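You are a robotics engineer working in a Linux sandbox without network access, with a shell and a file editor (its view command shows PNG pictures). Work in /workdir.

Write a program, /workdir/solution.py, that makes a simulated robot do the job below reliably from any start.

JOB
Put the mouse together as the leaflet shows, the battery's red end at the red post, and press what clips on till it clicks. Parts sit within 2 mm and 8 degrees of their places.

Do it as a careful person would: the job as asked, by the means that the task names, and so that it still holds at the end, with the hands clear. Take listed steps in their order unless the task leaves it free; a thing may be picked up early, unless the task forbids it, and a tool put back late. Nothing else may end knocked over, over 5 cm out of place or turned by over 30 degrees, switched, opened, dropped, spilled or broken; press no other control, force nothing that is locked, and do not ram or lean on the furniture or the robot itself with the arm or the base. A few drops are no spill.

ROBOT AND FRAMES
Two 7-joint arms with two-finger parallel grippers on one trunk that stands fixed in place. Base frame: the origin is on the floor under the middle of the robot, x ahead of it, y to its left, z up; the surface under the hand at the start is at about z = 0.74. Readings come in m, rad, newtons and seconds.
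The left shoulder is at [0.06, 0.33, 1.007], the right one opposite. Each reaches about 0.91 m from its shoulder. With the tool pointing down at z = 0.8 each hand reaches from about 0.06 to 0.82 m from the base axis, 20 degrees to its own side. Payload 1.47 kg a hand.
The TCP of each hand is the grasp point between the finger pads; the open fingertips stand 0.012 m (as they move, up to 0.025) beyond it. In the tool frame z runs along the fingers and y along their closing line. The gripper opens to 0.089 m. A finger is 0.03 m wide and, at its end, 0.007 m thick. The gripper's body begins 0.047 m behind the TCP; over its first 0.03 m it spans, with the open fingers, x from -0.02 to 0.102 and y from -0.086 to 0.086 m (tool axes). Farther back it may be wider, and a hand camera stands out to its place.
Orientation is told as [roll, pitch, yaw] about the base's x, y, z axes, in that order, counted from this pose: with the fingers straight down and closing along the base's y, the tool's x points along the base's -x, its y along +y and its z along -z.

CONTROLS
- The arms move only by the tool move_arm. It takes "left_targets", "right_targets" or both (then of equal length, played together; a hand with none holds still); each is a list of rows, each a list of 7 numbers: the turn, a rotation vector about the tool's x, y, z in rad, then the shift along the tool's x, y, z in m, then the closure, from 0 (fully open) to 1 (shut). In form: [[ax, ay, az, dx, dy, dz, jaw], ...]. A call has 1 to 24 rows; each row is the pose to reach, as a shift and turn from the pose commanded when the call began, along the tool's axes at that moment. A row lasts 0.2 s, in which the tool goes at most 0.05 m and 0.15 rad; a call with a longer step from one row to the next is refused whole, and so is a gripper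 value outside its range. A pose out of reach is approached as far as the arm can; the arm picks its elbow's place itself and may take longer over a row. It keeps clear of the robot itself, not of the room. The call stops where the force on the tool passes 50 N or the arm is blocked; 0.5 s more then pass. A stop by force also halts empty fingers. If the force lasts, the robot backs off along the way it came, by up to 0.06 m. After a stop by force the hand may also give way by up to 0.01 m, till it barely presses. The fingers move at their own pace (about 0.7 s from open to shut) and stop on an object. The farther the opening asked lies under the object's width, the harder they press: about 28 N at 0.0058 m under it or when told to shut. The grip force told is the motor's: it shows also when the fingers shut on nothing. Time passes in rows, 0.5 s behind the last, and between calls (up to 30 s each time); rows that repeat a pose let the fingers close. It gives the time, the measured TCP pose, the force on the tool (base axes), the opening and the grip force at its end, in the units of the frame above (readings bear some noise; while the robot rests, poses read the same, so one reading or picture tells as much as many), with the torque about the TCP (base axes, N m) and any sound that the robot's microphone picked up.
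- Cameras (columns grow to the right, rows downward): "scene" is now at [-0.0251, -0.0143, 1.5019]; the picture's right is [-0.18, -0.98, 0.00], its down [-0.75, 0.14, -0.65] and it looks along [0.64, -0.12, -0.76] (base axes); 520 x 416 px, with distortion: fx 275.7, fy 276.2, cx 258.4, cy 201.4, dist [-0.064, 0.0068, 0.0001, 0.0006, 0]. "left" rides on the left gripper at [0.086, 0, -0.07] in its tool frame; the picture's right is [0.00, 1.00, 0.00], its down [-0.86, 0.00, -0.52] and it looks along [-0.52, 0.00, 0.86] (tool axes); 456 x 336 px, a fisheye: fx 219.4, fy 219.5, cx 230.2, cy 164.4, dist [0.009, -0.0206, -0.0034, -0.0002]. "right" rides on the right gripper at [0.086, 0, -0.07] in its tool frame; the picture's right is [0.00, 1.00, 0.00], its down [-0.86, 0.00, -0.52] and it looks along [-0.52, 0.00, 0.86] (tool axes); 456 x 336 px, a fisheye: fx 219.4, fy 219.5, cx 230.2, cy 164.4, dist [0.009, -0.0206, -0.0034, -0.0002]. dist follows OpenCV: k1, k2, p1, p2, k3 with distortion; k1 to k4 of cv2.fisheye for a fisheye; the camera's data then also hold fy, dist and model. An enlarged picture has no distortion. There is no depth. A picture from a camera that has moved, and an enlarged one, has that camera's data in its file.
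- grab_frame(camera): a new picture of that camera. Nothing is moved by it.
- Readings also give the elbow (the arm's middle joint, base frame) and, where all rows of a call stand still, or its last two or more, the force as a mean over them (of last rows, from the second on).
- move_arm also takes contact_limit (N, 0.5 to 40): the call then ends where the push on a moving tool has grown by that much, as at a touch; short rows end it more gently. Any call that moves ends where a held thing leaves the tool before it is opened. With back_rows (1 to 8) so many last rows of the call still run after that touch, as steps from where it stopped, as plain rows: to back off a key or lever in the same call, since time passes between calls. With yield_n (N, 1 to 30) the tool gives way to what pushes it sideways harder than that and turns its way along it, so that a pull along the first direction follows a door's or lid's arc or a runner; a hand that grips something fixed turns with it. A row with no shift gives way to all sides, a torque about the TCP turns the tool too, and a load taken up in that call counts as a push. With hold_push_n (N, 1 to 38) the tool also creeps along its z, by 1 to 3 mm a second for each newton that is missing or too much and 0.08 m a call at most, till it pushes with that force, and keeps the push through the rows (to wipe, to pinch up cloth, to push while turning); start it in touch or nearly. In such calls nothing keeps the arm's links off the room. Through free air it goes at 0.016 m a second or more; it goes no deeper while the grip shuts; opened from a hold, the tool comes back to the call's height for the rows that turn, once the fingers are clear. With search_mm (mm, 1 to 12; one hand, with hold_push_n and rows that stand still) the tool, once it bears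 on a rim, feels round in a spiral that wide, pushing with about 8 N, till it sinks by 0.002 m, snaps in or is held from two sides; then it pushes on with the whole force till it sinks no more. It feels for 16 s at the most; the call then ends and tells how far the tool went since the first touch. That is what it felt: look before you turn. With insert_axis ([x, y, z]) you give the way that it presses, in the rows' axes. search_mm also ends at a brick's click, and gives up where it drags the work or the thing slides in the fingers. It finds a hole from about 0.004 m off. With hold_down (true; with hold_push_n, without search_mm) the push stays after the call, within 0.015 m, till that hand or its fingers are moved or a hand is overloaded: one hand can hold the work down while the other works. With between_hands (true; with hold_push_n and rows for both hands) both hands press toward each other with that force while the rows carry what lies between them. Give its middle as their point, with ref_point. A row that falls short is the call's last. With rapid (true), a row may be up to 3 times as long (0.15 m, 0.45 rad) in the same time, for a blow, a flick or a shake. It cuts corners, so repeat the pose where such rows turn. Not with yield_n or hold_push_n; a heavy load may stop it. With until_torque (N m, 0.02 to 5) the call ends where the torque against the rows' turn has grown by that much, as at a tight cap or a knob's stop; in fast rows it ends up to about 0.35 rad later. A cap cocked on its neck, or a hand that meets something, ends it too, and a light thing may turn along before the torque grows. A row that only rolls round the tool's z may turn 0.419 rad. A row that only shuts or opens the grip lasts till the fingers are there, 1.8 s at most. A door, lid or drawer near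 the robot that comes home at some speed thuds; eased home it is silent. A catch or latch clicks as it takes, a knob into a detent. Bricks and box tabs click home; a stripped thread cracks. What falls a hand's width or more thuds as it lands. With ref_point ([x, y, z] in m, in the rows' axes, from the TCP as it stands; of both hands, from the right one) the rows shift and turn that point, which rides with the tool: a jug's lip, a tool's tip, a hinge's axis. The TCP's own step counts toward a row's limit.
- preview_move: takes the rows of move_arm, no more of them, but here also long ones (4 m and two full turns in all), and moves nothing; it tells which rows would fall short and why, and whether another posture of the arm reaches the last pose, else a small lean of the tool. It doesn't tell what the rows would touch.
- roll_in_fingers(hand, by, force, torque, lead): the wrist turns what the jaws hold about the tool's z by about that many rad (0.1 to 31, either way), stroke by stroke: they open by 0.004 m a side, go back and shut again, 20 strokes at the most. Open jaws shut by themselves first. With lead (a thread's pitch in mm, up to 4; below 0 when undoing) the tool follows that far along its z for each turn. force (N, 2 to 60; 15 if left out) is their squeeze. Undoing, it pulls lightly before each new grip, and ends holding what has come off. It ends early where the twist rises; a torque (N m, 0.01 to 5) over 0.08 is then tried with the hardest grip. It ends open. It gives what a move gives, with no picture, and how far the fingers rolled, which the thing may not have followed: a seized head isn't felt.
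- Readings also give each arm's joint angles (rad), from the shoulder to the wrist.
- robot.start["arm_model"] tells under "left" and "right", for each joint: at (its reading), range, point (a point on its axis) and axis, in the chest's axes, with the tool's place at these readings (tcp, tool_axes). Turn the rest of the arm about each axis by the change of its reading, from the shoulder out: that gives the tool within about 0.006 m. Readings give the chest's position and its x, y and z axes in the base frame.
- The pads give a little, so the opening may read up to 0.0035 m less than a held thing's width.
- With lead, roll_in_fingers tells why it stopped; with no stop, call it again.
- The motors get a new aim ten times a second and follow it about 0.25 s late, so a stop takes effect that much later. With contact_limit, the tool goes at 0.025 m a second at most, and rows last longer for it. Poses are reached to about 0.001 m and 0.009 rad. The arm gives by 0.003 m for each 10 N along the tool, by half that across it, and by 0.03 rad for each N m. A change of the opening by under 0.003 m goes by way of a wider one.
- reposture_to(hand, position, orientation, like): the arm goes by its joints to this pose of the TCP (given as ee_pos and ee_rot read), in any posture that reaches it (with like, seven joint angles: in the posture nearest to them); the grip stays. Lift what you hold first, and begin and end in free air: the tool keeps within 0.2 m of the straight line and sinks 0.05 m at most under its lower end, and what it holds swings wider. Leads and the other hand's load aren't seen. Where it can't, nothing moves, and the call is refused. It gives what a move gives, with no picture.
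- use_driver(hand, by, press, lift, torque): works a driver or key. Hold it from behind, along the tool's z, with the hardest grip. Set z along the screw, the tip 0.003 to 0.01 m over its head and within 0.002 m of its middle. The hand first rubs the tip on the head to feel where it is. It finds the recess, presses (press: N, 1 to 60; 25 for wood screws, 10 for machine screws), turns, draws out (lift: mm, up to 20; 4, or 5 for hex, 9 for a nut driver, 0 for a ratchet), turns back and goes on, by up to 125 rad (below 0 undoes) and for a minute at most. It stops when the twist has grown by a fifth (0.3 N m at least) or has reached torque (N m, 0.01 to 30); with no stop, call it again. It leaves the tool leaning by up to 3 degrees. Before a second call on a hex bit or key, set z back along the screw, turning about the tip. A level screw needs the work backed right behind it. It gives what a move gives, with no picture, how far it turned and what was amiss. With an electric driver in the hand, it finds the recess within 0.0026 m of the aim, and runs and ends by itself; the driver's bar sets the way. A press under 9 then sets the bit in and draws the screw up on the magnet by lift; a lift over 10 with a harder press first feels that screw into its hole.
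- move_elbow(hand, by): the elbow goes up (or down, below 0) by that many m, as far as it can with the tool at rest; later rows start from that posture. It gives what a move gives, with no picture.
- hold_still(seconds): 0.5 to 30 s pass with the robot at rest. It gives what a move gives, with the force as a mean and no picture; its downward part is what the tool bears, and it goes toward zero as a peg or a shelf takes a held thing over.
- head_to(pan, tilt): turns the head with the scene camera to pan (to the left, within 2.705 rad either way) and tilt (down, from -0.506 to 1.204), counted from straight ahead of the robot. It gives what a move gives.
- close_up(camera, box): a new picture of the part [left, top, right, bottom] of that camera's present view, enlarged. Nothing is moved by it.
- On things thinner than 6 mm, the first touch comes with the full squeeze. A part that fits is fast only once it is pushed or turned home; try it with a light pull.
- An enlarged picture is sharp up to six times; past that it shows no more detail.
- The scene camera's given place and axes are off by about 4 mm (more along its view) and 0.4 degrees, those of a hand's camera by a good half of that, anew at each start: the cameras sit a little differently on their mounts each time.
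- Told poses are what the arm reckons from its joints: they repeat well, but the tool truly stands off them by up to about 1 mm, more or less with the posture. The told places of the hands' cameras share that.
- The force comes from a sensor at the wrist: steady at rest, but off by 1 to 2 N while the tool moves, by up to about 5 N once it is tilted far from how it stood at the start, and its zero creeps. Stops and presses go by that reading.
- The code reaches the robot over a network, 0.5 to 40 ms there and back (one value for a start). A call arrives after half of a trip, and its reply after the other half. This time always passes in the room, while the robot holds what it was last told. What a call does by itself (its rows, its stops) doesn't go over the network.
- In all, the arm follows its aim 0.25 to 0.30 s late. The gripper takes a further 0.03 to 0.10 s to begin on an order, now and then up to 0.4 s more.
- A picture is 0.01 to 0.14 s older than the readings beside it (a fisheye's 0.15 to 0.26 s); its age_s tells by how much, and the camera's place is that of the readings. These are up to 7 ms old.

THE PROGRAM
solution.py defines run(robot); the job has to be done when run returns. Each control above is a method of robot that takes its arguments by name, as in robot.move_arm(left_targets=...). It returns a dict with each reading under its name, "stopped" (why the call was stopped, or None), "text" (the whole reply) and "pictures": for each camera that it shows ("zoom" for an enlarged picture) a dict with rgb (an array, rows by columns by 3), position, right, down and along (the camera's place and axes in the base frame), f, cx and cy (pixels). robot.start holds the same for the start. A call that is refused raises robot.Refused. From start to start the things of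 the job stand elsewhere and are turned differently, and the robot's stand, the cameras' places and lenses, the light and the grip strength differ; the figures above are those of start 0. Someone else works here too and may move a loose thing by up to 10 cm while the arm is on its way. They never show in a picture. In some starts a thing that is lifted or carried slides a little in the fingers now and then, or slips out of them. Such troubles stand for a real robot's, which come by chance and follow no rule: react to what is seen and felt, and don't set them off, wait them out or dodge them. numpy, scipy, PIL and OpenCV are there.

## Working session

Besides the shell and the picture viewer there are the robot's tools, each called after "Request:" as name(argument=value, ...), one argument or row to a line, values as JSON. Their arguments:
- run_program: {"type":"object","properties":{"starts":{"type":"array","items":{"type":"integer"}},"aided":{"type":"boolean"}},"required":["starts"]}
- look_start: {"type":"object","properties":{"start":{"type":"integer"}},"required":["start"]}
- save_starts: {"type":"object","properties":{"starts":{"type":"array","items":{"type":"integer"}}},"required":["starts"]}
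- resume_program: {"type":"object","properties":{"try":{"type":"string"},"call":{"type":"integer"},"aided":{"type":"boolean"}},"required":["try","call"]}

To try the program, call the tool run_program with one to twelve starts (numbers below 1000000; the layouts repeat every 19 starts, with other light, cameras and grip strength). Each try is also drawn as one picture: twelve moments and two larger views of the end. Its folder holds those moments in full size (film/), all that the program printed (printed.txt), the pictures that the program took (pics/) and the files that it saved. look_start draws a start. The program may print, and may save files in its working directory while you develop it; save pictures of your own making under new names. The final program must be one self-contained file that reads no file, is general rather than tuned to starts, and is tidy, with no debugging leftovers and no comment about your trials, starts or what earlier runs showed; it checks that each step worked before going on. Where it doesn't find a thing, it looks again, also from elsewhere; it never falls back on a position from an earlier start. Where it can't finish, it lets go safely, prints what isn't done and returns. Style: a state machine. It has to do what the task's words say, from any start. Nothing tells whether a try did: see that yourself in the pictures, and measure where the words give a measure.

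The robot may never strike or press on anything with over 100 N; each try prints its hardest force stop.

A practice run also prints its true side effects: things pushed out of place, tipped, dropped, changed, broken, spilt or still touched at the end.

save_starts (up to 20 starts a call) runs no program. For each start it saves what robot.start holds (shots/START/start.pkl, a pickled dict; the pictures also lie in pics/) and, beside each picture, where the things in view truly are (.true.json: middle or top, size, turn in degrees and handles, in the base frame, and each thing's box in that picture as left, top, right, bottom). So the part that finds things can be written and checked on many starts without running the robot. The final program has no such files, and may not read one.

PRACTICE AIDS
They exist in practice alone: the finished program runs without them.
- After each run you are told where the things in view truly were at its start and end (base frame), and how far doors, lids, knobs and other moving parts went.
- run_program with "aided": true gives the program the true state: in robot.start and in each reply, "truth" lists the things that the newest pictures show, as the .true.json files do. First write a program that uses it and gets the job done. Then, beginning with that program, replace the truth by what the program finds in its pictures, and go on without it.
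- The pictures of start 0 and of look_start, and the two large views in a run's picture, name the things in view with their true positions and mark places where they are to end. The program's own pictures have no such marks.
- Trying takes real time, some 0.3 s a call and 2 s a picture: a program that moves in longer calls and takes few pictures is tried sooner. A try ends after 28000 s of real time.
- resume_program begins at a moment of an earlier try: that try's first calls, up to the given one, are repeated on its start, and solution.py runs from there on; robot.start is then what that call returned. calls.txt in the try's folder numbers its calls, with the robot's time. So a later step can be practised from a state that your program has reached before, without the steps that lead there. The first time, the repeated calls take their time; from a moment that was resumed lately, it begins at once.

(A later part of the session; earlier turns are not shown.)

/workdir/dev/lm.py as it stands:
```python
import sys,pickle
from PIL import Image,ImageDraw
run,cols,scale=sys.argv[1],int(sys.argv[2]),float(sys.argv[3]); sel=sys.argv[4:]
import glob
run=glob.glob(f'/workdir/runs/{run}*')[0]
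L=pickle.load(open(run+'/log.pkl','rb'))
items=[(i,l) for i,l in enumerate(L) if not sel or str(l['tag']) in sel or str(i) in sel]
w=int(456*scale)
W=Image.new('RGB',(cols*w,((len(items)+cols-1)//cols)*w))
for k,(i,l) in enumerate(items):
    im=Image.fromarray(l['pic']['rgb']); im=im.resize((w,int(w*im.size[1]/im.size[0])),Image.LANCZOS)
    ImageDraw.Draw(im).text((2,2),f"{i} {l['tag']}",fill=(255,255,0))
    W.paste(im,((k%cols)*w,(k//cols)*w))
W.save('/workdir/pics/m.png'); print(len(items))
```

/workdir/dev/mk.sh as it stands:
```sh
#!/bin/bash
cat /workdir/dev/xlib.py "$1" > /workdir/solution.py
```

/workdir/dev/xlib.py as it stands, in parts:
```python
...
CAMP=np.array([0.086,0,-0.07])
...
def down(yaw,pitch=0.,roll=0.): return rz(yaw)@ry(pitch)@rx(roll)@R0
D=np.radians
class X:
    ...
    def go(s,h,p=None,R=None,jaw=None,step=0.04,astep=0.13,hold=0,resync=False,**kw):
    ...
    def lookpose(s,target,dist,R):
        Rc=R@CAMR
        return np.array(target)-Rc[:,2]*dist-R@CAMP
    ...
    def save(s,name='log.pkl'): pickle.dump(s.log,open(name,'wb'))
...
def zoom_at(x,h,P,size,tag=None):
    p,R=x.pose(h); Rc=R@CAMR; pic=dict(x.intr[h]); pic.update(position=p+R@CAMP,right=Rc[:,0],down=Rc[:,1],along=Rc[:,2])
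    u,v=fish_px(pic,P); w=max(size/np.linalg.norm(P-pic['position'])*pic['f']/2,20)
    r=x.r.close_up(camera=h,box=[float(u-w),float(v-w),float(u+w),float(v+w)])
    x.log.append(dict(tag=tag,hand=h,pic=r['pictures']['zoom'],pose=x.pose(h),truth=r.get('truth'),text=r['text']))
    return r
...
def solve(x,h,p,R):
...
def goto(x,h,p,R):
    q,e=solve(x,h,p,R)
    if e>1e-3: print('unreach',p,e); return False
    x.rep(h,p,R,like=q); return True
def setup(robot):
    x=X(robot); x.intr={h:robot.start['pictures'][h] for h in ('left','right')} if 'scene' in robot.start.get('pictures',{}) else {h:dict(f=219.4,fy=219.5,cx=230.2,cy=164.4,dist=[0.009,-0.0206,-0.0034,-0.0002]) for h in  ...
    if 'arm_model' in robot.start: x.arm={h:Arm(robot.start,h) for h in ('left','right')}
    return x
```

```bash
mkdir -p /workdir/src; cd /workdir
cat > src/a_geometry.py <<'EOF'
"""Assembles the wireless mouse of the leaflet with two arms.

Every part is found with the hand cameras by fitting its shape to the edges of
several enlarged pictures.  A planner picks a grip that clears the neighbours
both where the part lies and where it belongs; a part that lies the wrong way up
or out of reach is set down and taken again first.  A state machine runs the
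steps, and each step is checked before the next begins.

Lengths are in millimetres, except in the calls to the robot.
"""
import itertools

import cv2
import numpy as np
from scipy.spatial import ConvexHull
from scipy.spatial.transform import Rotation

# ---------------------------------------------------------------- geometry

DEG = np.pi / 180
EX, EY, EZ = np.eye(3)


def unit(v):
    v = np.asarray(v, float)
    return v / np.maximum(np.linalg.norm(v, axis=-1, keepdims=True), 1e-12)


def wrap(angle):
    return (angle + np.pi) % (2 * np.pi) - np.pi


def rot(vector):
    return cv2.Rodrigues(np.asarray(vector, float))[0]


def rotvec(matrix):
    return Rotation.from_matrix(matrix[:3, :3]).as_rotvec()


def angle_of(matrix):
    return np.arccos(np.clip((np.trace(matrix[:3, :3]) - 1) / 2, -1, 1))


def frame(rotation=None, origin=(0, 0, 0)):
    pose = np.eye(4)
    if rotation is not None:
        pose[:3, :3] = rotation
    pose[:3, 3] = origin
    return pose


def shift(x=0., y=0., z=0.):
    return frame(None, (x, y, z))


def turn(axis, angle):
    return frame(rot(np.asarray(axis, float) * angle))


def inverse(pose):
    return frame(pose[:3, :3].T, -pose[:3, :3].T @ pose[:3, 3])


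def apply(pose, points):
    return np.asarray(points, float) @ pose[:3, :3].T + pose[:3, 3]


def moved(pose, by):
    return shift(*by) @ pose


def twisted(pose, vector, about):
    """The pose turned by a rotation vector about a point."""
    about = np.asarray(about, float)
    return shift(*about) @ frame(rot(vector)) @ shift(*-about) @ pose


def blend(a, b, share):
    return frame(rot(share * rotvec(b @ inverse(a))) @ a[:3, :3], a[:3, 3] + share * (b[:3, 3] - a[:3, 3]))


def turn_between(a, b):
    """The shortest rotation vector that takes direction a to direction b."""
    a, b = unit(a), unit(b)
    axis = np.cross(a, b)
    if np.linalg.norm(axis) < 1e-9 and a @ b < 0:
        axis = np.cross(a, EX if abs(a[0]) < 0.9 else EY)
    return unit(axis) * np.arccos(np.clip(a @ b, -1, 1))


# ---------------------------------------------------------------- meshes

def ring(outline, z):
    return np.c_[outline, np.full(len(outline), z)]


def circle(radius, x=0., y=0., count=32):
    a = np.arange(count) * 2 * np.pi / count
    return np.c_[x + radius * np.cos(a), y + radius * np.sin(a)]


def oblong(half_x, half_y, x=0., y=0., corner=0.):
    signs = np.array([[1, 1], [-1, 1], [-1, -1], [1, -1]])
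    if not corner:
        return signs * [half_x, half_y] + [x, y]
    arcs = [(k + np.linspace(0, 1, 5)) * np.pi / 2 for k in range(4)]
    return np.vstack([s * [half_x - corner, half_y - corner] + corner * np.c_[np.cos(a), np.sin(a)]
                      for s, a in zip(signs, arcs)]) + [x, y]


def loft(rings, paints=0, caps=None, pose=None):
    """A closed surface through rings of equal point count: (points, triangles, paint of each triangle)."""
    n, bands = len(rings[0]), len(rings) - 1
    paints = np.broadcast_to(paints, bands)
    caps = (paints[0], paints[-1]) if caps is None else caps
    i = np.arange(n)
    j = (i + 1) % n
    triangles, paint = [], []
    for k in range(bands):
        a, b = k * n, (k + 1) * n
        triangles += [np.c_[a + i, a + j, b + j], np.c_[a + i, b + j, b + i]]
        paint += [paints[k]] * (2 * n)
    m = np.arange(1, n // 2 + 1)
    cap = np.vstack([np.c_[m - 1, m, n - m], np.c_[m, n - m - 1, n - m]])
    cap = cap[(cap[:, 0] < cap[:, 1]) & (cap[:, 1] < cap[:, 2])]
    triangles += [cap[:, ::-1], cap + bands * n]
    paint += [caps[0]] * len(cap) + [caps[1]] * len(cap)
    points, triangles = np.vstack(rings), np.vstack(triangles)
    if pose is not None:
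        points = apply(pose, points)
    if np.linalg.det(points[triangles]).sum() < 0:
        triangles = triangles[:, ::-1]
    return points, triangles, np.array(paint)


def prism(outline, low, high, paint=0, pose=None):
    return loft([ring(outline, low), ring(outline, high)], paint, pose=pose)


def block(x0, x1, y0, y1, z0, z1, paint=0):
    return prism(oblong(abs(x1 - x0) / 2, abs(y1 - y0) / 2, (x0 + x1) / 2, (y0 + y1) / 2), z0, z1, paint)


class Mesh:
    """Closed surfaces, and loops drawn on them, with the edges that a picture may show."""

    def __init__(self, surfaces, loops=(), mute=()):
        points, triangles, paints, count = [], [], [], 0
        for p, t, paint in surfaces:
            points.append(p)
            triangles.append(t + count)
            paints.append(paint)
            count += len(p)
        self.triangles, self.paint = np.vstack(triangles), np.concatenate(paints)
        ends = self.triangles[:, [0, 1, 1, 2, 2, 0]].reshape(-1, 2)
        order = np.argsort(ends.min(1) * count + ends.max(1), kind='stable')
        edges, sides = ends[order[::2]], order.reshape(-1, 2) // 3
        drawn = []
        for loop in loops:
            i = count + np.arange(len(loop))
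            drawn.append(np.c_[i, np.roll(i, -1)])
            points.append(loop)
            count += len(loop)
        self.points = np.vstack(points).astype(float)
        a, b, c = self.points[self.triangles].transpose(1, 0, 2)
        self.normals = unit(np.cross(b - a, c - a))
        keep = ~np.isin(self.paint[sides], mute).any(1)
        self.edges, self.sides = edges[keep], sides[keep]
        bend = (self.normals[self.sides[:, 0]] * self.normals[self.sides[:, 1]]).sum(1)
        self.crease = (bend < np.cos(35 * DEG)) | (self.paint[self.sides[:, 0]] != self.paint[self.sides[:, 1]])
        self.drawn = np.vstack(drawn) if drawn else np.zeros((0, 2), int)
        self.centre = (self.points.min(0) + self.points.max(0)) / 2
        self.radius = np.linalg.norm(self.points - self.centre, axis=1).max()
        self.hull = self.points[ConvexHull(self.points).vertices]

    def facing(self, eye):
        return ((eye - self.points[self.triangles[:, 0]]) * self.normals).sum(1) > 0

    def hides(self, points, eye, slack=0.4):
        """Which points lie behind the mesh as seen from the eye (all in the mesh's frame)."""
        hidden = np.zeros(len(points), bool)
        if not len(points):
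            return hidden
        axes = rot(turn_between(EZ, points.mean(0) - eye))
        p, q = (self.points - eye) @ axes, (points - eye) @ axes
        faces = self.triangles[self.facing(eye) & (p[self.triangles, 2].min(1) > 1)]
        corner = (p[:, :2] / np.maximum(p[:, 2:], 1))[faces]
        ray = q[:, :2] / q[:, 2:]
        low, high = corner.min(1), corner.max(1)
        i, f = np.nonzero((ray[:, :1] >= low[:, 0]) & (ray[:, :1] <= high[:, 0])
                          & (ray[:, 1:] >= low[:, 1]) & (ray[:, 1:] <= high[:, 1]))
        d = corner[f] - ray[i, None]
        share = d[:, [1, 2, 0], 0] * d[:, [2, 0, 1], 1] - d[:, [1, 2, 0], 1] * d[:, [2, 0, 1], 0]
        total = share.sum(1, keepdims=True)
        share = share / np.where(np.abs(total) < 1e-14, 1e-14, total)
        depth = 1 / np.maximum((share / p[faces[f], 2]).sum(1), 1e-9)
        hidden[i[(share > 0).all(1) & (depth < q[i, 2] - slack)]] = True
        return hidden

    def outline(self, eye, spacing):
        """Evenly spread points on the edges seen from the eye: (end indices, share along, is a rim)."""
        front = self.facing(eye)[self.sides]
        rim = front[:, 0] != front[:, 1]
        shown = rim | (self.crease & front[:, 0])
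        ends = np.where(front[:, :1], self.edges, self.edges[:, ::-1])
        ends, rim = np.vstack([ends[shown], self.drawn]), np.r_[rim[shown], np.zeros(len(self.drawn), bool)]
        rays = unit(self.points[ends] - eye)
        length = np.linalg.norm(rays[:, 1] - rays[:, 0], axis=1)
        reach = np.cumsum(length)
        at = np.arange(spacing / 2, reach[-1], spacing)
        k = np.searchsorted(reach, at)
        ends, share, rim = ends[k], 1 - (reach[k] - at) / length[k], rim[k]
        seen = ~self.hides(self.along(ends, share), eye)
        return ends[seen], share[seen], rim[seen]

    def along(self, ends, share):
        a, b = self.points[ends[:, 0]], self.points[ends[:, 1]]
        return a + share[:, None] * (b - a)
EOF
cat > dev/vis0.py <<'EOF'
# dev-time multi view shape fitting
import sys,pickle,glob
exec(open('/workdir/src/a_geometry.py').read())
from scipy.optimize import least_squares
np.set_printoptions(suppress=True,linewidth=200,precision=2)
MOUNT=frame(Rotation.from_matrix(np.array([[0,1,0],[-0.8559,0,-0.5172],[-0.5172,0,0.8559]]).T).as_matrix(),(85.67,0,-70.29))
def load(run): return pickle.load(open(glob.glob(f'/workdir/runs/{run}*')[0]+'/log.pkl','rb'))
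class V:
    def __init__(s,pic):
        s.rgb=pic['rgb']; s.f=pic['f']; s.c=np.array([pic['cx'],pic['cy']])
        s.told=frame(Rotation.from_matrix(np.array([pic['right'],pic['down'],pic['along']]).T).as_matrix(),np.array(pic['position'])*1000)
        s.im=cv2.GaussianBlur(s.rgb.astype('f4'),(0,0),0.8)
    def px(s,P): return s.c+s.f*P[:,:2]/P[:,2:]
def peaks(v,uv,n,R,sig):
    t=np.c_[-n[:,1],n[:,0]]; k=np.arange(-R-2,R+3); prof=0
    for o in (-2,-1,0,1,2):
        g=(uv+o*t)[:,None]+k[None,:,None]*n[:,None]
        prof=prof+cv2.remap(v.im,g[...,0].astype('f4'),g[...,1].astype('f4'),cv2.INTER_LINEAR,borderMode=cv2.BORDER_REPLICATE)/5
    g=np.linalg.norm(prof[:,2:]-prof[:,:-2],axis=2)/2
    m=g[:,1:-1]; pk=(m>=g[:,:-2])&(m>g[:,2:]); d=k[2:-2]
    sub=0.5*(g[:,:-2]-g[:,2:])/np.minimum(g[:,:-2]-2*m+g[:,2:],-1e-6)
    st=np.maximum(m-1.5,0); st=st/(st+6)
    sc=pk*st*np.exp(-0.5*((d+sub*pk)/sig)**2)
    j=sc.argmax(1); i=np.arange(len(j))
    return d[j]+sub[i,j]*pk[i,j], st[i,j]*(sc[i,j]>0)
def tw(x): return frame(rot(x[3:]/100),x[:3])
def shapefit(make,par,free,views,poses,cam,sched=((14,7),(8,4),(5,2.5),(4,1.5),(3,1.2)),fit_cam=True,view_sig=(0.25,0.1),pose_sig=None,spacing=4,occl=None,par_sig=1.5,group=None,quiet=False):
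    """views share object pose poses[group[i]]; cam = tool-frame correction"""
    par=dict(par); nv=len(views); group=group or [0]*nv; no=len(poses)
    x=np.r_[[par[k] for k in free],np.zeros(6*no),cam,np.zeros(6*nv)]; nf=len(free); x0=x.copy()
    pose_sig=np.array(pose_sig if pose_sig is not None else [50,50,50,50,50,50.])
    def unpack(x):
        p=dict(par); p.update(zip(free,x[:nf]))
        T=[poses[k]@tw(x[nf+6*k:nf+6*k+6]) for k in range(no)]; c=x[nf+6*no:nf+6*no+6]
        C=[v.told@tw(c)@tw(x[nf+6*no+6+6*i:][:6]) for i,v in enumerate(views)]
        return p,T,C
    cache={}
    def pts(p):
        k=tuple(p.values())
        if k not in cache:
            if len(cache)>200: cache.clear()
            a=make(p); cache[k]=np.vstack([s[0] for s in a[0]]+list(a[1]))
        return cache[k]
    for R,sig in sched:
        p,T,C=unpack(x); mesh=Mesh(*make(p)); obs=[]
        for i,v in enumerate(views):
            A=inverse(C[i])@T[group[i]]; e,sh,rim=mesh.outline(inverse(A)[:3,3],spacing/v.f)
            P=mesh.along(e,sh); uv=v.px(apply(A,P)); t=unit(v.px(apply(A,P+1e-3*unit(mesh.points[e[:,1]]-mesh.points[e[:,0]])))-uv); n=np.c_[-t[:,1],t[:,0]]
            ok=(uv>3).all(1)&(uv<np.array(v.rgb.shape[1::-1])-4).all(1)
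            if occl: ok&=~occl(i,apply(T[group[i]],P),C[i])
            e,sh,uv,n=e[ok],sh[ok],uv[ok],n[ok]
            d,w=peaks(v,uv,n,R,sig); obs.append((e,sh,uv+d[:,None]*n,n,w))
        def raw(x):
            p,T,C=unpack(x); Q=pts(p); r=[]
            for i,v in enumerate(views):
                e,sh,m,n,w=obs[i]; P=Q[e[:,0]]+sh[:,None]*(Q[e[:,1]]-Q[e[:,0]])
                r.append(((v.px(apply(inverse(C[i])@T[group[i]],P))-m)*n).sum(1))
            return np.concatenate(r)
        W=np.concatenate([o[4] for o in obs])
        ps=np.r_[np.full(nf,par_sig),np.tile(pose_sig,no),([3,3,3,.4,.4,.4] if fit_cam else [1e-3]*6),np.tile([view_sig[0]]*3+[view_sig[1]]*3,nv)]
        r=raw(x); J=np.array([(raw(x+1e-3*e)-r)/1e-3 for e in np.eye(len(x))]).T; dx=np.zeros(len(x))
        for it in range(12):
            rr=r+J@dx; w=W/(1+(rr/(0.6*sig))**2)**2/4
            dx=np.linalg.solve(J.T@(J*w[:,None])+np.diag(ps**-2.),-J.T@(w*r)-(x-x0)/ps**2)
        x=x+dx
    r=raw(x); p,T,C=unpack(x); good=(W>0.15)&(np.abs(r)<1.5)
    sd=np.sqrt(np.diag(np.linalg.inv(J.T@(J*w[:,None])+np.diag(ps**-2.))))
    if not quiet:
        print('inliers %.2f rms %.2f'%(good.mean(),np.sqrt(np.mean(r[good]**2))),'cam',x[nf+6*no:][:6],'view rms',x[nf+6*no+6:].reshape(-1,6).std(0))
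        print(' '.join(f"{k}={p[k]:.2f}({s:.2f})" for k,s in zip(free,sd)))
        for t in T: print('pose',t[:3,3],Rotation.from_matrix(t[:3,:3]).as_euler('xyz',degrees=True))
    return p,T,x[nf+6*no:][:6],C
def overlay(mesh,views,Ts,C,cols=3,scale=1.0,out='/workdir/pics/m.png',crop=None):
    ims=[]
    for v,T,c in zip(views,Ts,C):
        A=inverse(c)@T; e,sh,rim=mesh.outline(inverse(A)[:3,3],5/v.f); uv=v.px(apply(A,mesh.along(e,sh)))
        im=cv2.resize(v.rgb,None,fx=scale,fy=scale,interpolation=cv2.INTER_CUBIC)
        for u in ((uv+.5)*scale-.5).round().astype(int):
            if 0<=u[0]<im.shape[1] and 0<=u[1]<im.shape[0]: im[u[1],u[0]]=(0,255,255)
        if crop: k=int(crop*im.shape[0]); im=im[k:-k,k:-k]
        ims.append(im)
    while len(ims)%cols: ims.append(ims[0]*0)
    cv2.imwrite(out,np.vstack([np.hstack(ims[i:i+cols]) for i in range(0,len(ims),cols)])[...,::-1])
EOF
cat > dev/fit_base.py <<'EOF'
exec(open('/workdir/dev/vis0.py').read())
L=load('005'); views=[V(l['pic']) for l in L if l['tag']=='base']
def sup(a,b,n,cnt=64):
    t=np.arange(cnt)*2*np.pi/cnt; return np.c_[a*np.sign(np.cos(t))*np.abs(np.cos(t))**(2/n),b*np.sign(np.sin(t))*np.abs(np.sin(t))**(2/n)]
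def make(p):
    g=type('o',(),p); t=g.top
    S=[prism(sup(g.ta,g.tb,g.tn),3,t,9),block(g.r0,g.r1,-g.rw,g.rw,t,g.rz),block(g.b0,g.b1,-g.bw,g.bw,t,g.bz),block(g.n0,g.n1,-g.nw,g.nw,t,g.nz)]
    for s in (1,-1):
        S+=[block(-g.sl,g.sl,s*g.s0,s*g.s1,0,g.sz),block(s*g.e0,s*g.e1,-g.ew,g.ew,0,g.sz)]
        S.append(loft([ring(circle(g.pr,g.px,s*g.py,16),t),ring(circle(g.pr,g.px,s*g.py,16),g.pz1),ring(circle(g.pr2,g.px,s*g.py,16),g.pz)]))
    Lp=[ring(oblong(g.bl,g.bh,g.bx),t),ring(oblong(g.ul,g.uh,g.ux,g.uy),t),ring(oblong(g.ll,g.lh,g.lx),t),ring(circle(g.wr,g.wx,g.wy),t),ring(circle(g.wr,g.wx,-g.wy),t),ring(sup(g.ta,g.tb,g.tn),t)]
    return S,Lp,[9]
par=dict(top=9,ta=57.5,tb=25.3,tn=2.6,r0=4.3,r1=6.7,rw=4,rz=16,b0=-49.3,b1=-47.3,bw=4,bz=16,n0=50,n1=57,nw=7,nz=18,sl=25,s0=29.5,s1=37.5,sz=4,e0=60.5,e1=68.5,ew=11,pr=2.2,pr2=1.3,px=15,py=15,pz1=17.5,pz=19,bl=26.1,bh=8,bx=-21.4,ul=6.85,uh=3.1,ux=-29,uy=13.8,ll=6.9,lh=8.8,lx=17,wr=6.8,wx=-4.9,wy=17)
T=frame(rot([0,0,-np.pi/2]),(666,-95.5,751))
if __name__=='__main__':
    p,Ts,cam,C=shapefit(make,par,[],views[::3],[T],np.zeros(6),sched=((14,8),(10,5),(6,3),(4,2)),view_sig=(.1,.05),pose_sig=[10,10,10,1,1,1])
    p,Ts,cam,C=shapefit(make,par,list(par),views,Ts,cam,sched=((10,5),(8,4),(5,2.5),(4,1.5),(3,1.2)),pose_sig=[10,10,10,1,1,1],view_sig=(.15,.05))
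    pickle.dump((p,Ts,cam),open('/workdir/dev/base.pkl','wb'))
    k=[1,2,4,5,7,8,10,11,13]
    overlay(Mesh(*make(p)),[views[i] for i in k],Ts*9,[C[i] for i in k])
EOF
time python3 dev/fit_base.py
```

```text
inliers 0.71 rms 0.69 cam [ 0.48 -0.44  0.93 -0.36  0.1  -0.22] view rms [0.12 0.13 0.02 0.06 0.06 0.01]

pose [666.   -96.77 750.39] [  0.1    0.09 -89.71]
inliers 0.83 rms 0.56 cam [ 0.42 -0.1  -0.5  -0.1   0.17 -0.93] view rms [0.36 0.15 0.12 0.03 0.08 0.02]
top=5.63(0.07) ta=56.76(0.43) tb=25.63(0.20) tn=2.81(0.01) r0=4.02(0.05) r1=6.62(0.07) rw=3.99(0.05) rz=13.21(0.15) b0=-49.56(0.38) b1=-47.47(0.37) bw=4.00(0.08) bz=11.42(0.14) n0=51.29(0.39) n1=55.41(0.43) nw=7.28(0.07) nz=16.47(0.17) sl=25.10(0.19) s0=29.84(0.23) s1=37.72(0.29) sz=0.02(0.05) e0=61.12(0.47) e1=69.04(0.53) ew=11.06(0.09) pr=2.19(0.03) pr2=1.23(0.06) px=14.65(0.12) py=15.13(0.12) pz1=15.14(0.21) pz=16.81(0.21) bl=26.02(0.20) bh=8.21(0.06) bx=-22.00(0.18) ul=6.62(0.09) uh=2.83(0.04) ux=-29.49(0.24) uy=13.74(0.11) ll=6.62(0.06) lh=9.08(0.08) lx=16.72(0.13) wr=6.67(0.06) wx=-5.42(0.06) wy=17.46(0.14)
pose [666.09 -96.96 753.75] [ -0.     0.16 -89.31]
real	0m4.939s
user	0m5.499s
sys	0m0.355s
```

View /workdir/pics/m.png

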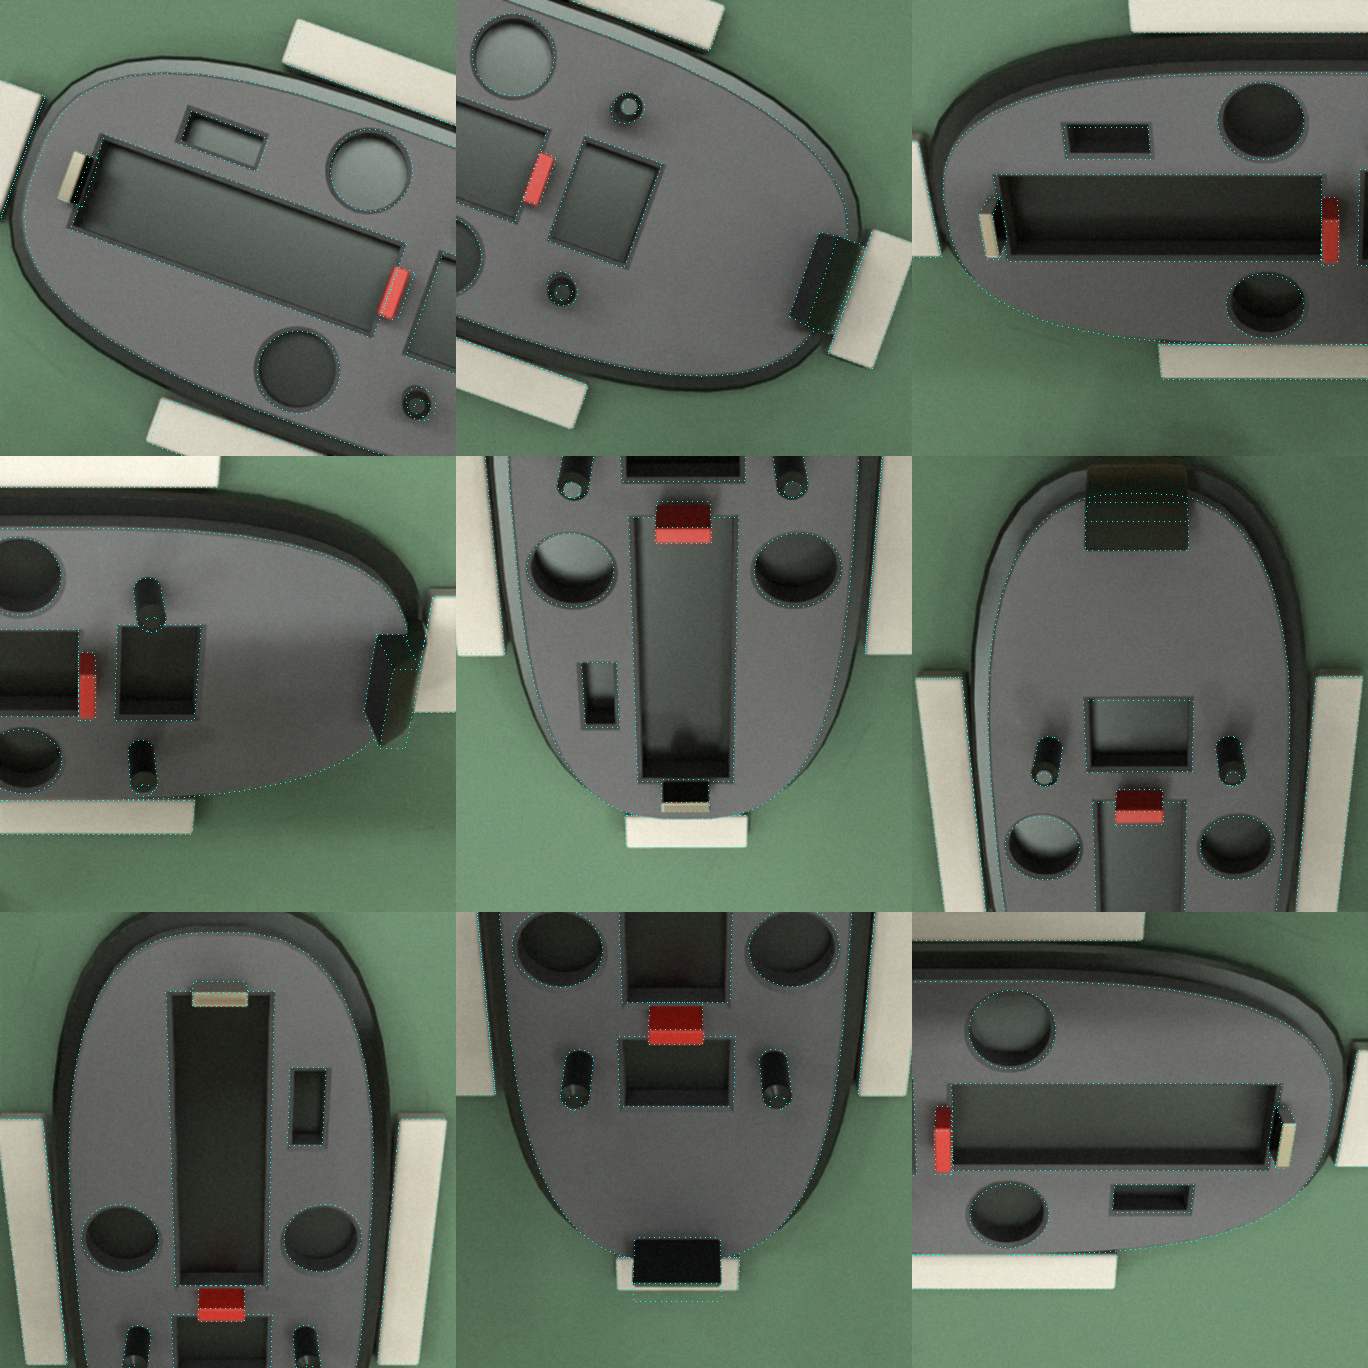

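```bash
cd /workdir; cat >> dev/xlib.py <<'EOF'
def fly(x,h,p,R):
    p0,Ra=x.cmd[h]
    if Rot.from_matrix(Ra.T@R).magnitude()>0.9:
        if p0[2]<0.93: x.go(h,[p0[0]-0.02,p0[1],0.93])
        if not goto(x,h,np.array([min(p[0],0.62),p[1],max(p[2],0.93)]),R): return False
    x.go(h,p,R,hold=1); return np.linalg.norm(x.pose(h)[0]-p)<0.004
def own(x,h,box,tag):
    r=x.r.close_up(camera=h,box=box); x.log.append(dict(tag=tag,hand=h,pic=r['pictures']['zoom'],pose=x.pose(h),open=x.last[h+'_opening']))
EOF
cat > dev/e6.py <<'EOF'
def run(robot):
    x=setup(robot)
    x.go('left',[0.40,0.45,1.0])
    h='right'
    B=np.array([0.667,-0.098,0.761])
    for jaw in (0.0,0.4,0.85):
        x.go(h,jaw=jaw,hold=3)
        own(x,h,[110,150,230,270],'own'); own(x,h,[230,150,350,270],'own'); own(x,h,[130,140,330,290],'own')
    x.go(h,jaw=0)
    for yaw,pit,offs in ((180,20,[(0,0,0),(0,.06,0),(0,-.06,0),(-.06,0,0),(0,0,.06)]),(90,0,[(0,0,0),(-.05,0,0),(0,-.05,0)]),(-90,0,[(0,0,0),(-.05,0,0)]),(0,0,[(0,0,0),(0,.06,0),(0,-.06,0)]),(0,-35,[(0,0,0)]),(90,-35,[(0,0,0)]),(-90,-30,[(0,0,0)])):
        R=down(D(yaw),D(pit))
        for o in offs:
            if not fly(x,h,x.lookpose(B,0.18 if pit>-20 else 0.21,R)+o,R): print('miss',yaw,pit,o); continue
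            zoom_at(x,h,B+[0,0.03,0],0.085,'base'); zoom_at(x,h,B-[0,0.03,0],0.085,'base')
    for name,P,sz in (('pcb',[0.572,0.032,0.765],0.06),('pink',[0.553,-0.232,0.761],0.065),('grey',[0.583,-0.065,0.761],0.065),('palm',[0.565,-0.339,0.768],0.09)):
        P=np.array(P)
        for yaw,pit in ((20,-42),(70,-40),(-60,-40),(-110,-35),(130,-30)):
            R=down(D(yaw),D(pit))
            if name=='palm' and 30<yaw<150: continue
            if not fly(x,h,x.lookpose(P,0.24,R),R): print('miss',name,yaw); continue
            zoom_at(x,h,P,sz,name)
    x.save()
EOF
python3 - <<'EOF'
exec(open('/workdir/dev/xlib.py').read())
for pit,d in ((-35,.21),(-30,.21),(-42,.24),(-30,.24)):
    R=down(0,D(pit)); p=X.lookpose(None,[0,0,0.761],d,R); print(p,p+R@CAMP,p+R@[0.108,0,-.08],p+R@[.015,0,.012])
EOF
dev/mk.sh dev/e6.py
```

```text
[-0.08146637  0.          0.83792322] [-0.1920638   0.          0.84593629] [-0.21582091  0.          0.84150912] [-0.08687073  0.          0.81948974]
[-0.07445207  0.          0.84473076] [-0.18393025  0.          0.86235254] [-0.20798281  0.          0.86001279] [-0.08144245  0.          0.82683846]
[-0.11894562  0.          0.83612109] [-0.22969521  0.          0.83059599] [-0.25273571  0.          0.82330657] [-0.12206322  0.          0.81716639]
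[-0.10072782  0.          0.8592097 ] [-0.210206    0.          0.87683147] [-0.23425856  0.          0.87449173] [-0.1077182   0.          0.84131739]
```

Request:
run_program(
  starts=[0],
  aided=true,
)

```text
start 0: the program ran to its end; ended at 129 s after 123 calls; force stops 0; side effects: none; picture: runs/008_start0/film.png
truly, at the start (base frame, m): blue receiver middle [0.618, 0.169, 0.759], turned -79.0 degrees; brass weight middle [0.776, 0.12, 0.759], turned 107.0 degrees; brass weight middle [0.683, 0.186, 0.759], turned 17.0 degrees; yellow lens middle [0.464, -0.149, 0.747], turned -3.0 degrees; mouse circuit board middle [0.572, 0.032, 0.767], turned -90.0 degrees; grey scroll wheel middle [0.732, -0.223, 0.764], turned -90.0 degrees; mouse battery middle [0.735, 0.197, 0.758], turned -128.0 degrees; white speed button middle [0.677, -0.262, 0.763], turned 165.0 degrees; pink button cover middle [0.553, -0.232, 0.761], turned 109.0 degrees; grey button cover middle [0.583, -0.065, 0.761], turned 161.0 degrees; pink palm shell middle [0.565, -0.339, 0.768], turned -156.0 degrees; blue t-shirt middle [0.569, 0.364, 0.773], its own corners (two of the hem, then the upper outer ends) [[0.689, 0.327, 0.746], [0.576, 0.426, 0.746], [0.557, 0.4, 0.745], [0.613, 0.289, 0.745]], the middle of its top edge [0.505, 0.388, 0.749], 20% lying open; green t-shirt middle [0.57, -0.572, 0.773], its own corners (two of the hem, then the upper outer ends) [[0.689, -0.609, 0.746], [0.577, -0.51, 0.746], [0.557, -0.536, 0.745], [0.613, -0.647, 0.745]], the middle of its top edge [0.505, -0.548, 0.749], 20% lying open; cream basket middle [0.582, 0.37, 0.77], turned -90.0 degrees; green project board middle [0.637, -0.098, 0.753], turned -90.0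 degrees; yellow basket middle [0.582, -0.566, 0.77], turned -90.0 degrees
truly, at the end (base frame, m): blue receiver middle [0.618, 0.169, 0.759], turned -79.0 degrees; brass weight middle [0.683, 0.186, 0.759], turned 17.0 degrees; yellow lens middle [0.464, -0.149, 0.747], turned -3.0 degrees; mouse circuit board middle [0.572, 0.032, 0.767], turned -90.0 degrees; grey scroll wheel middle [0.732, -0.223, 0.764], turned -90.0 degrees; mouse battery middle [0.735, 0.197, 0.758], turned -128.0 degrees; white speed button middle [0.677, -0.262, 0.763], turned 165.0 degrees; pink button cover middle [0.553, -0.232, 0.761], turned 109.0 degrees; grey button cover middle [0.583, -0.065, 0.761], turned 161.0 degrees; pink palm shell middle [0.565, -0.339, 0.768], turned -156.0 degrees; black mouse base middle [0.667, -0.098, 0.761], turned -90.0 degrees; green project board middle [0.637, -0.098, 0.753], turned -90.0 degrees; blue t-shirt middle [0.569, 0.364, 0.773], its own corners (two of the hem, then the upper outer ends) [[0.689, 0.327, 0.746], [0.576, 0.426, 0.746], [0.557, 0.4, 0.745], [0.613, 0.289, 0.745]], the middle of its top edge [0.505, 0.388, 0.749], 20% lying open; cream basket middle [0.582, 0.37, 0.77], turned -90.0 degrees; green t-shirt middle [0.57, -0.572, 0.773], its own corners (two of the hem, then the upper outer ends) [[0.689, -0.609, 0.746], [0.577, -0.51, 0.746], [0.557, -0.536, 0.745], [0.613, -0.647, 0.745]], the middle of its top edge [0.505, -0.548, 0.749], 20% lying open; yellow basket middle [0.582, -0.566, 0.77], turned -90.0 degrees
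unreach [ 0.62       -0.02354793  0.93      ] 0.002835069794129821
miss -90 -30 (0, 0, 0)
miss pcb -110
miss grey 70
miss grey -110
```

```bash
cd /workdir; python3 dev/lm.py 008 5 0.68 pcb pink grey palm 35 36 37 38 39 40
```

```text
19
```

View /workdir/pics/m.png

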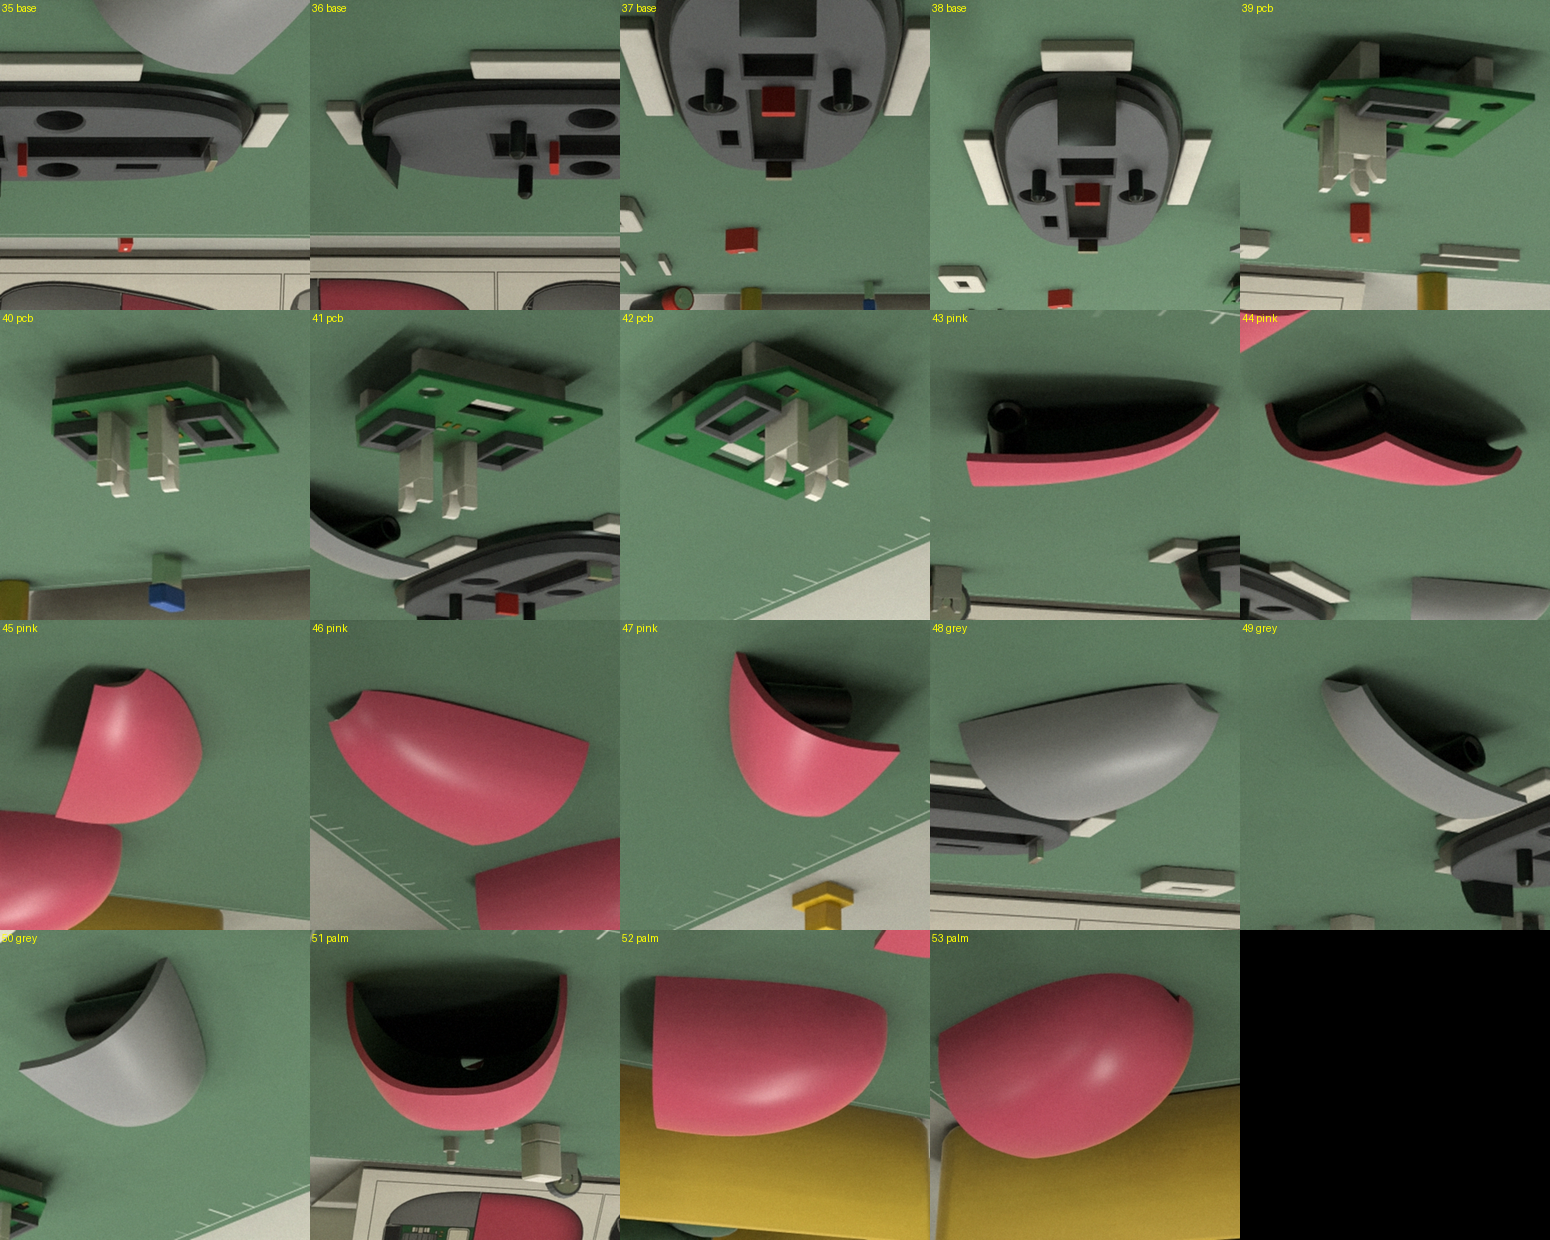

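```bash
cd /workdir; cat > dev/fit_base.py <<'EOF'
exec(open('/workdir/dev/vis0.py').read())
L=load('008'); views=[V(l['pic']) for l in L if l['tag']=='base']
def sup(a,b,n,cnt=64):
    t=np.arange(cnt)*2*np.pi/cnt; return np.c_[a*np.sign(np.cos(t))*np.abs(np.cos(t))**(2/n),b*np.sign(np.sin(t))*np.abs(np.sin(t))**(2/n)]
def pocket(shape,top,depth,ch):
    return loft([ring(shape(ch+.6),top-depth-.5),ring(shape(ch+.6),top),ring(shape(ch+.3),top),ring(shape(ch),top),ring(shape(0),top-ch),ring(shape(0),top-depth)],[9,9,0,0,0],caps=(9,0))
def make(p):
    g=type('o',(),p); t=g.top
    S=[block(g.r0,g.r1,-g.rw,g.rw,t,g.rz),block(g.b0,g.b1,-g.bw,g.bw,t,g.bz),loft([ring(oblong(2,g.nw,58),6),ring(oblong(.1,g.nw,g.n0),g.nz)],9)]
    for s in (1,-1):
        S+=[block(-g.sl,g.sl,s*g.s0,s*g.s1,0,g.sz),block(s*g.e0,s*g.e1,-g.ew,g.ew,0,g.sz)]
        S.append(loft([ring(circle(g.pr,g.px,s*g.py,16),t),ring(circle(g.pr,g.px,s*g.py,16),g.pz1),ring(circle(g.pr2,g.px,s*g.py,16),g.pz)]))
        S.append(pocket(lambda e:circle(g.wr+e,g.wx,s*g.wy),t,g.wd,g.ch))
    S+=[pocket(lambda e:oblong(g.bl+e,g.bh+e,g.bx),t,g.bd,g.bch),pocket(lambda e:oblong(g.ul+e,g.uh+e,g.ux,g.uy),t,g.ud,g.ch),pocket(lambda e:oblong(g.ll+e,g.lh+e,g.lx),t,g.ld,g.ch)]
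    S.append(prism(sup(59,28,g.tn),0.5,1.5,9))
    Lp=[ring(sup(g.ta,g.tb,g.tn),t)]
    return S,Lp,[9]
par=dict(top=8.6,ta=56.3,tb=25.4,tn=2.8,r0=4.0,r1=6.6,rw=4,rz=16.1,b0=-49.2,b1=-47.2,bw=4,bz=14.3,n0=51,nw=7.2,nz=19.3,sl=25,s0=29.6,s1=37.6,sz=3,e0=60.6,e1=68.6,ew=11,pr=2.2,pr2=1.2,px=14.5,py=15,pz1=18,pz=19.6,bl=25.4,bh=7.4,bx=-21.7,ul=6.3,uh=2.5,ux=-29.2,uy=13.6,ll=6.3,lh=8.3,lx=16.6,wr=6.3,wx=-5.4,wy=17.3,ch=.6,bch=.7,wd=5,bd=5,ud=5,ld=4)
T=frame(rot([0,0,-np.pi/2]),(666,-96.8,750.5))
if __name__=='__main__':
    p,Ts,cam,C=shapefit(make,par,[],views,[T],np.zeros(6),sched=((14,8),(10,5),(6,3),(4,2)),view_sig=(.1,.03),pose_sig=[10,10,10,1,1,1],spacing=6)
    p,Ts,cam,C=shapefit(make,par,[k for k in par if k not in ('sl','e0')],views,Ts,cam,sched=((6,3),(5,2.5),(4,1.5),(3,1.2),(3,1)),pose_sig=[10,10,10,1,1,1],view_sig=(.15,.03),spacing=6,par_sig=.5)
    pickle.dump((p,Ts,cam),open('/workdir/dev/base.pkl','wb'))
    for v,c in zip(views[::2],C[::2]): print((c@inverse(v.told@tw(cam))@np.r_[Ts[0][:3,3],1])[:3]-Ts[0][:3,3])
    k=[0,1,10,11,20,21,26,27,28]
    overlay(Mesh(*make(p)),[views[i] for i in k],Ts*9,[C[i] for i in k])
EOF
time python3 dev/fit_base.py
```

```text
inliers 0.65 rms 0.74 cam [ 0.84 -1.98  0.94 -0.99 -0.14 -0.01] view rms [0.3  0.21 0.08 0.04 0.05 0.01]

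pose [666.41 -97.46 750.73] [  0.18   0.35 -89.87]
inliers 0.69 rms 0.61 cam [ 0.95 -2.15  1.53 -1.07 -0.16 -0.03] view rms [0.26 0.24 0.11 0.02 0.02 0.  ]
top=9.24(0.05) ta=56.26(0.07) tb=25.17(0.03) tn=2.80(0.02) r0=4.09(0.05) r1=6.58(0.05) rw=3.97(0.04) rz=16.04(0.08) b0=-49.36(0.08) b1=-47.33(0.08) bw=3.97(0.08) bz=14.51(0.12) n0=51.00(0.50) nw=7.20(0.50) nz=19.30(0.50) s0=29.55(0.02) s1=37.37(0.03) sz=3.66(0.05) e1=68.52(0.05) ew=10.94(0.03) pr=2.18(0.02) pr2=1.29(0.06) px=14.58(0.04) py=15.03(0.03) pz1=18.15(0.10) pz=19.37(0.12) bl=25.65(0.04) bh=7.41(0.02) bx=-21.53(0.04) ul=6.26(0.06) uh=2.51(0.03) ux=-29.07(0.06) uy=14.04(0.03) ll=6.31(0.03) lh=8.27(0.03) lx=17.11(0.04) wr=6.27(0.02) wx=-4.98(0.03) wy=17.04(0.02) ch=0.73(0.02) bch=0.73(0.02) wd=5.10(0.15) bd=5.22(0.14) ud=5.15(0.25) ld=3.92(0.23)
pose [666.45 -97.29 750.29] [  0.15   0.21 -89.89]
[0.12 0.17 0.12]
[-0.14 -0.58  0.1 ]
[ 0.02 -0.04  0.04]
[ 0.54 -0.    0.08]
[-0.25 -0.2   0.02]
[0.25 0.01 0.01]
[-0.49  0.06 -0.17]
[0.34 0.41 0.48]
[-0.42  0.05 -0.21]
[0.45 0.08 0.14]
[-0.34 -0.07 -0.27]
[0.18 0.1  0.09]
[ 0.15 -0.39 -0.18]
[-0.25  0.02 -0.54]
[0.05 0.03 0.08]
real	0m14.019s
user	0m17.708s
sys	0m0.927s
```

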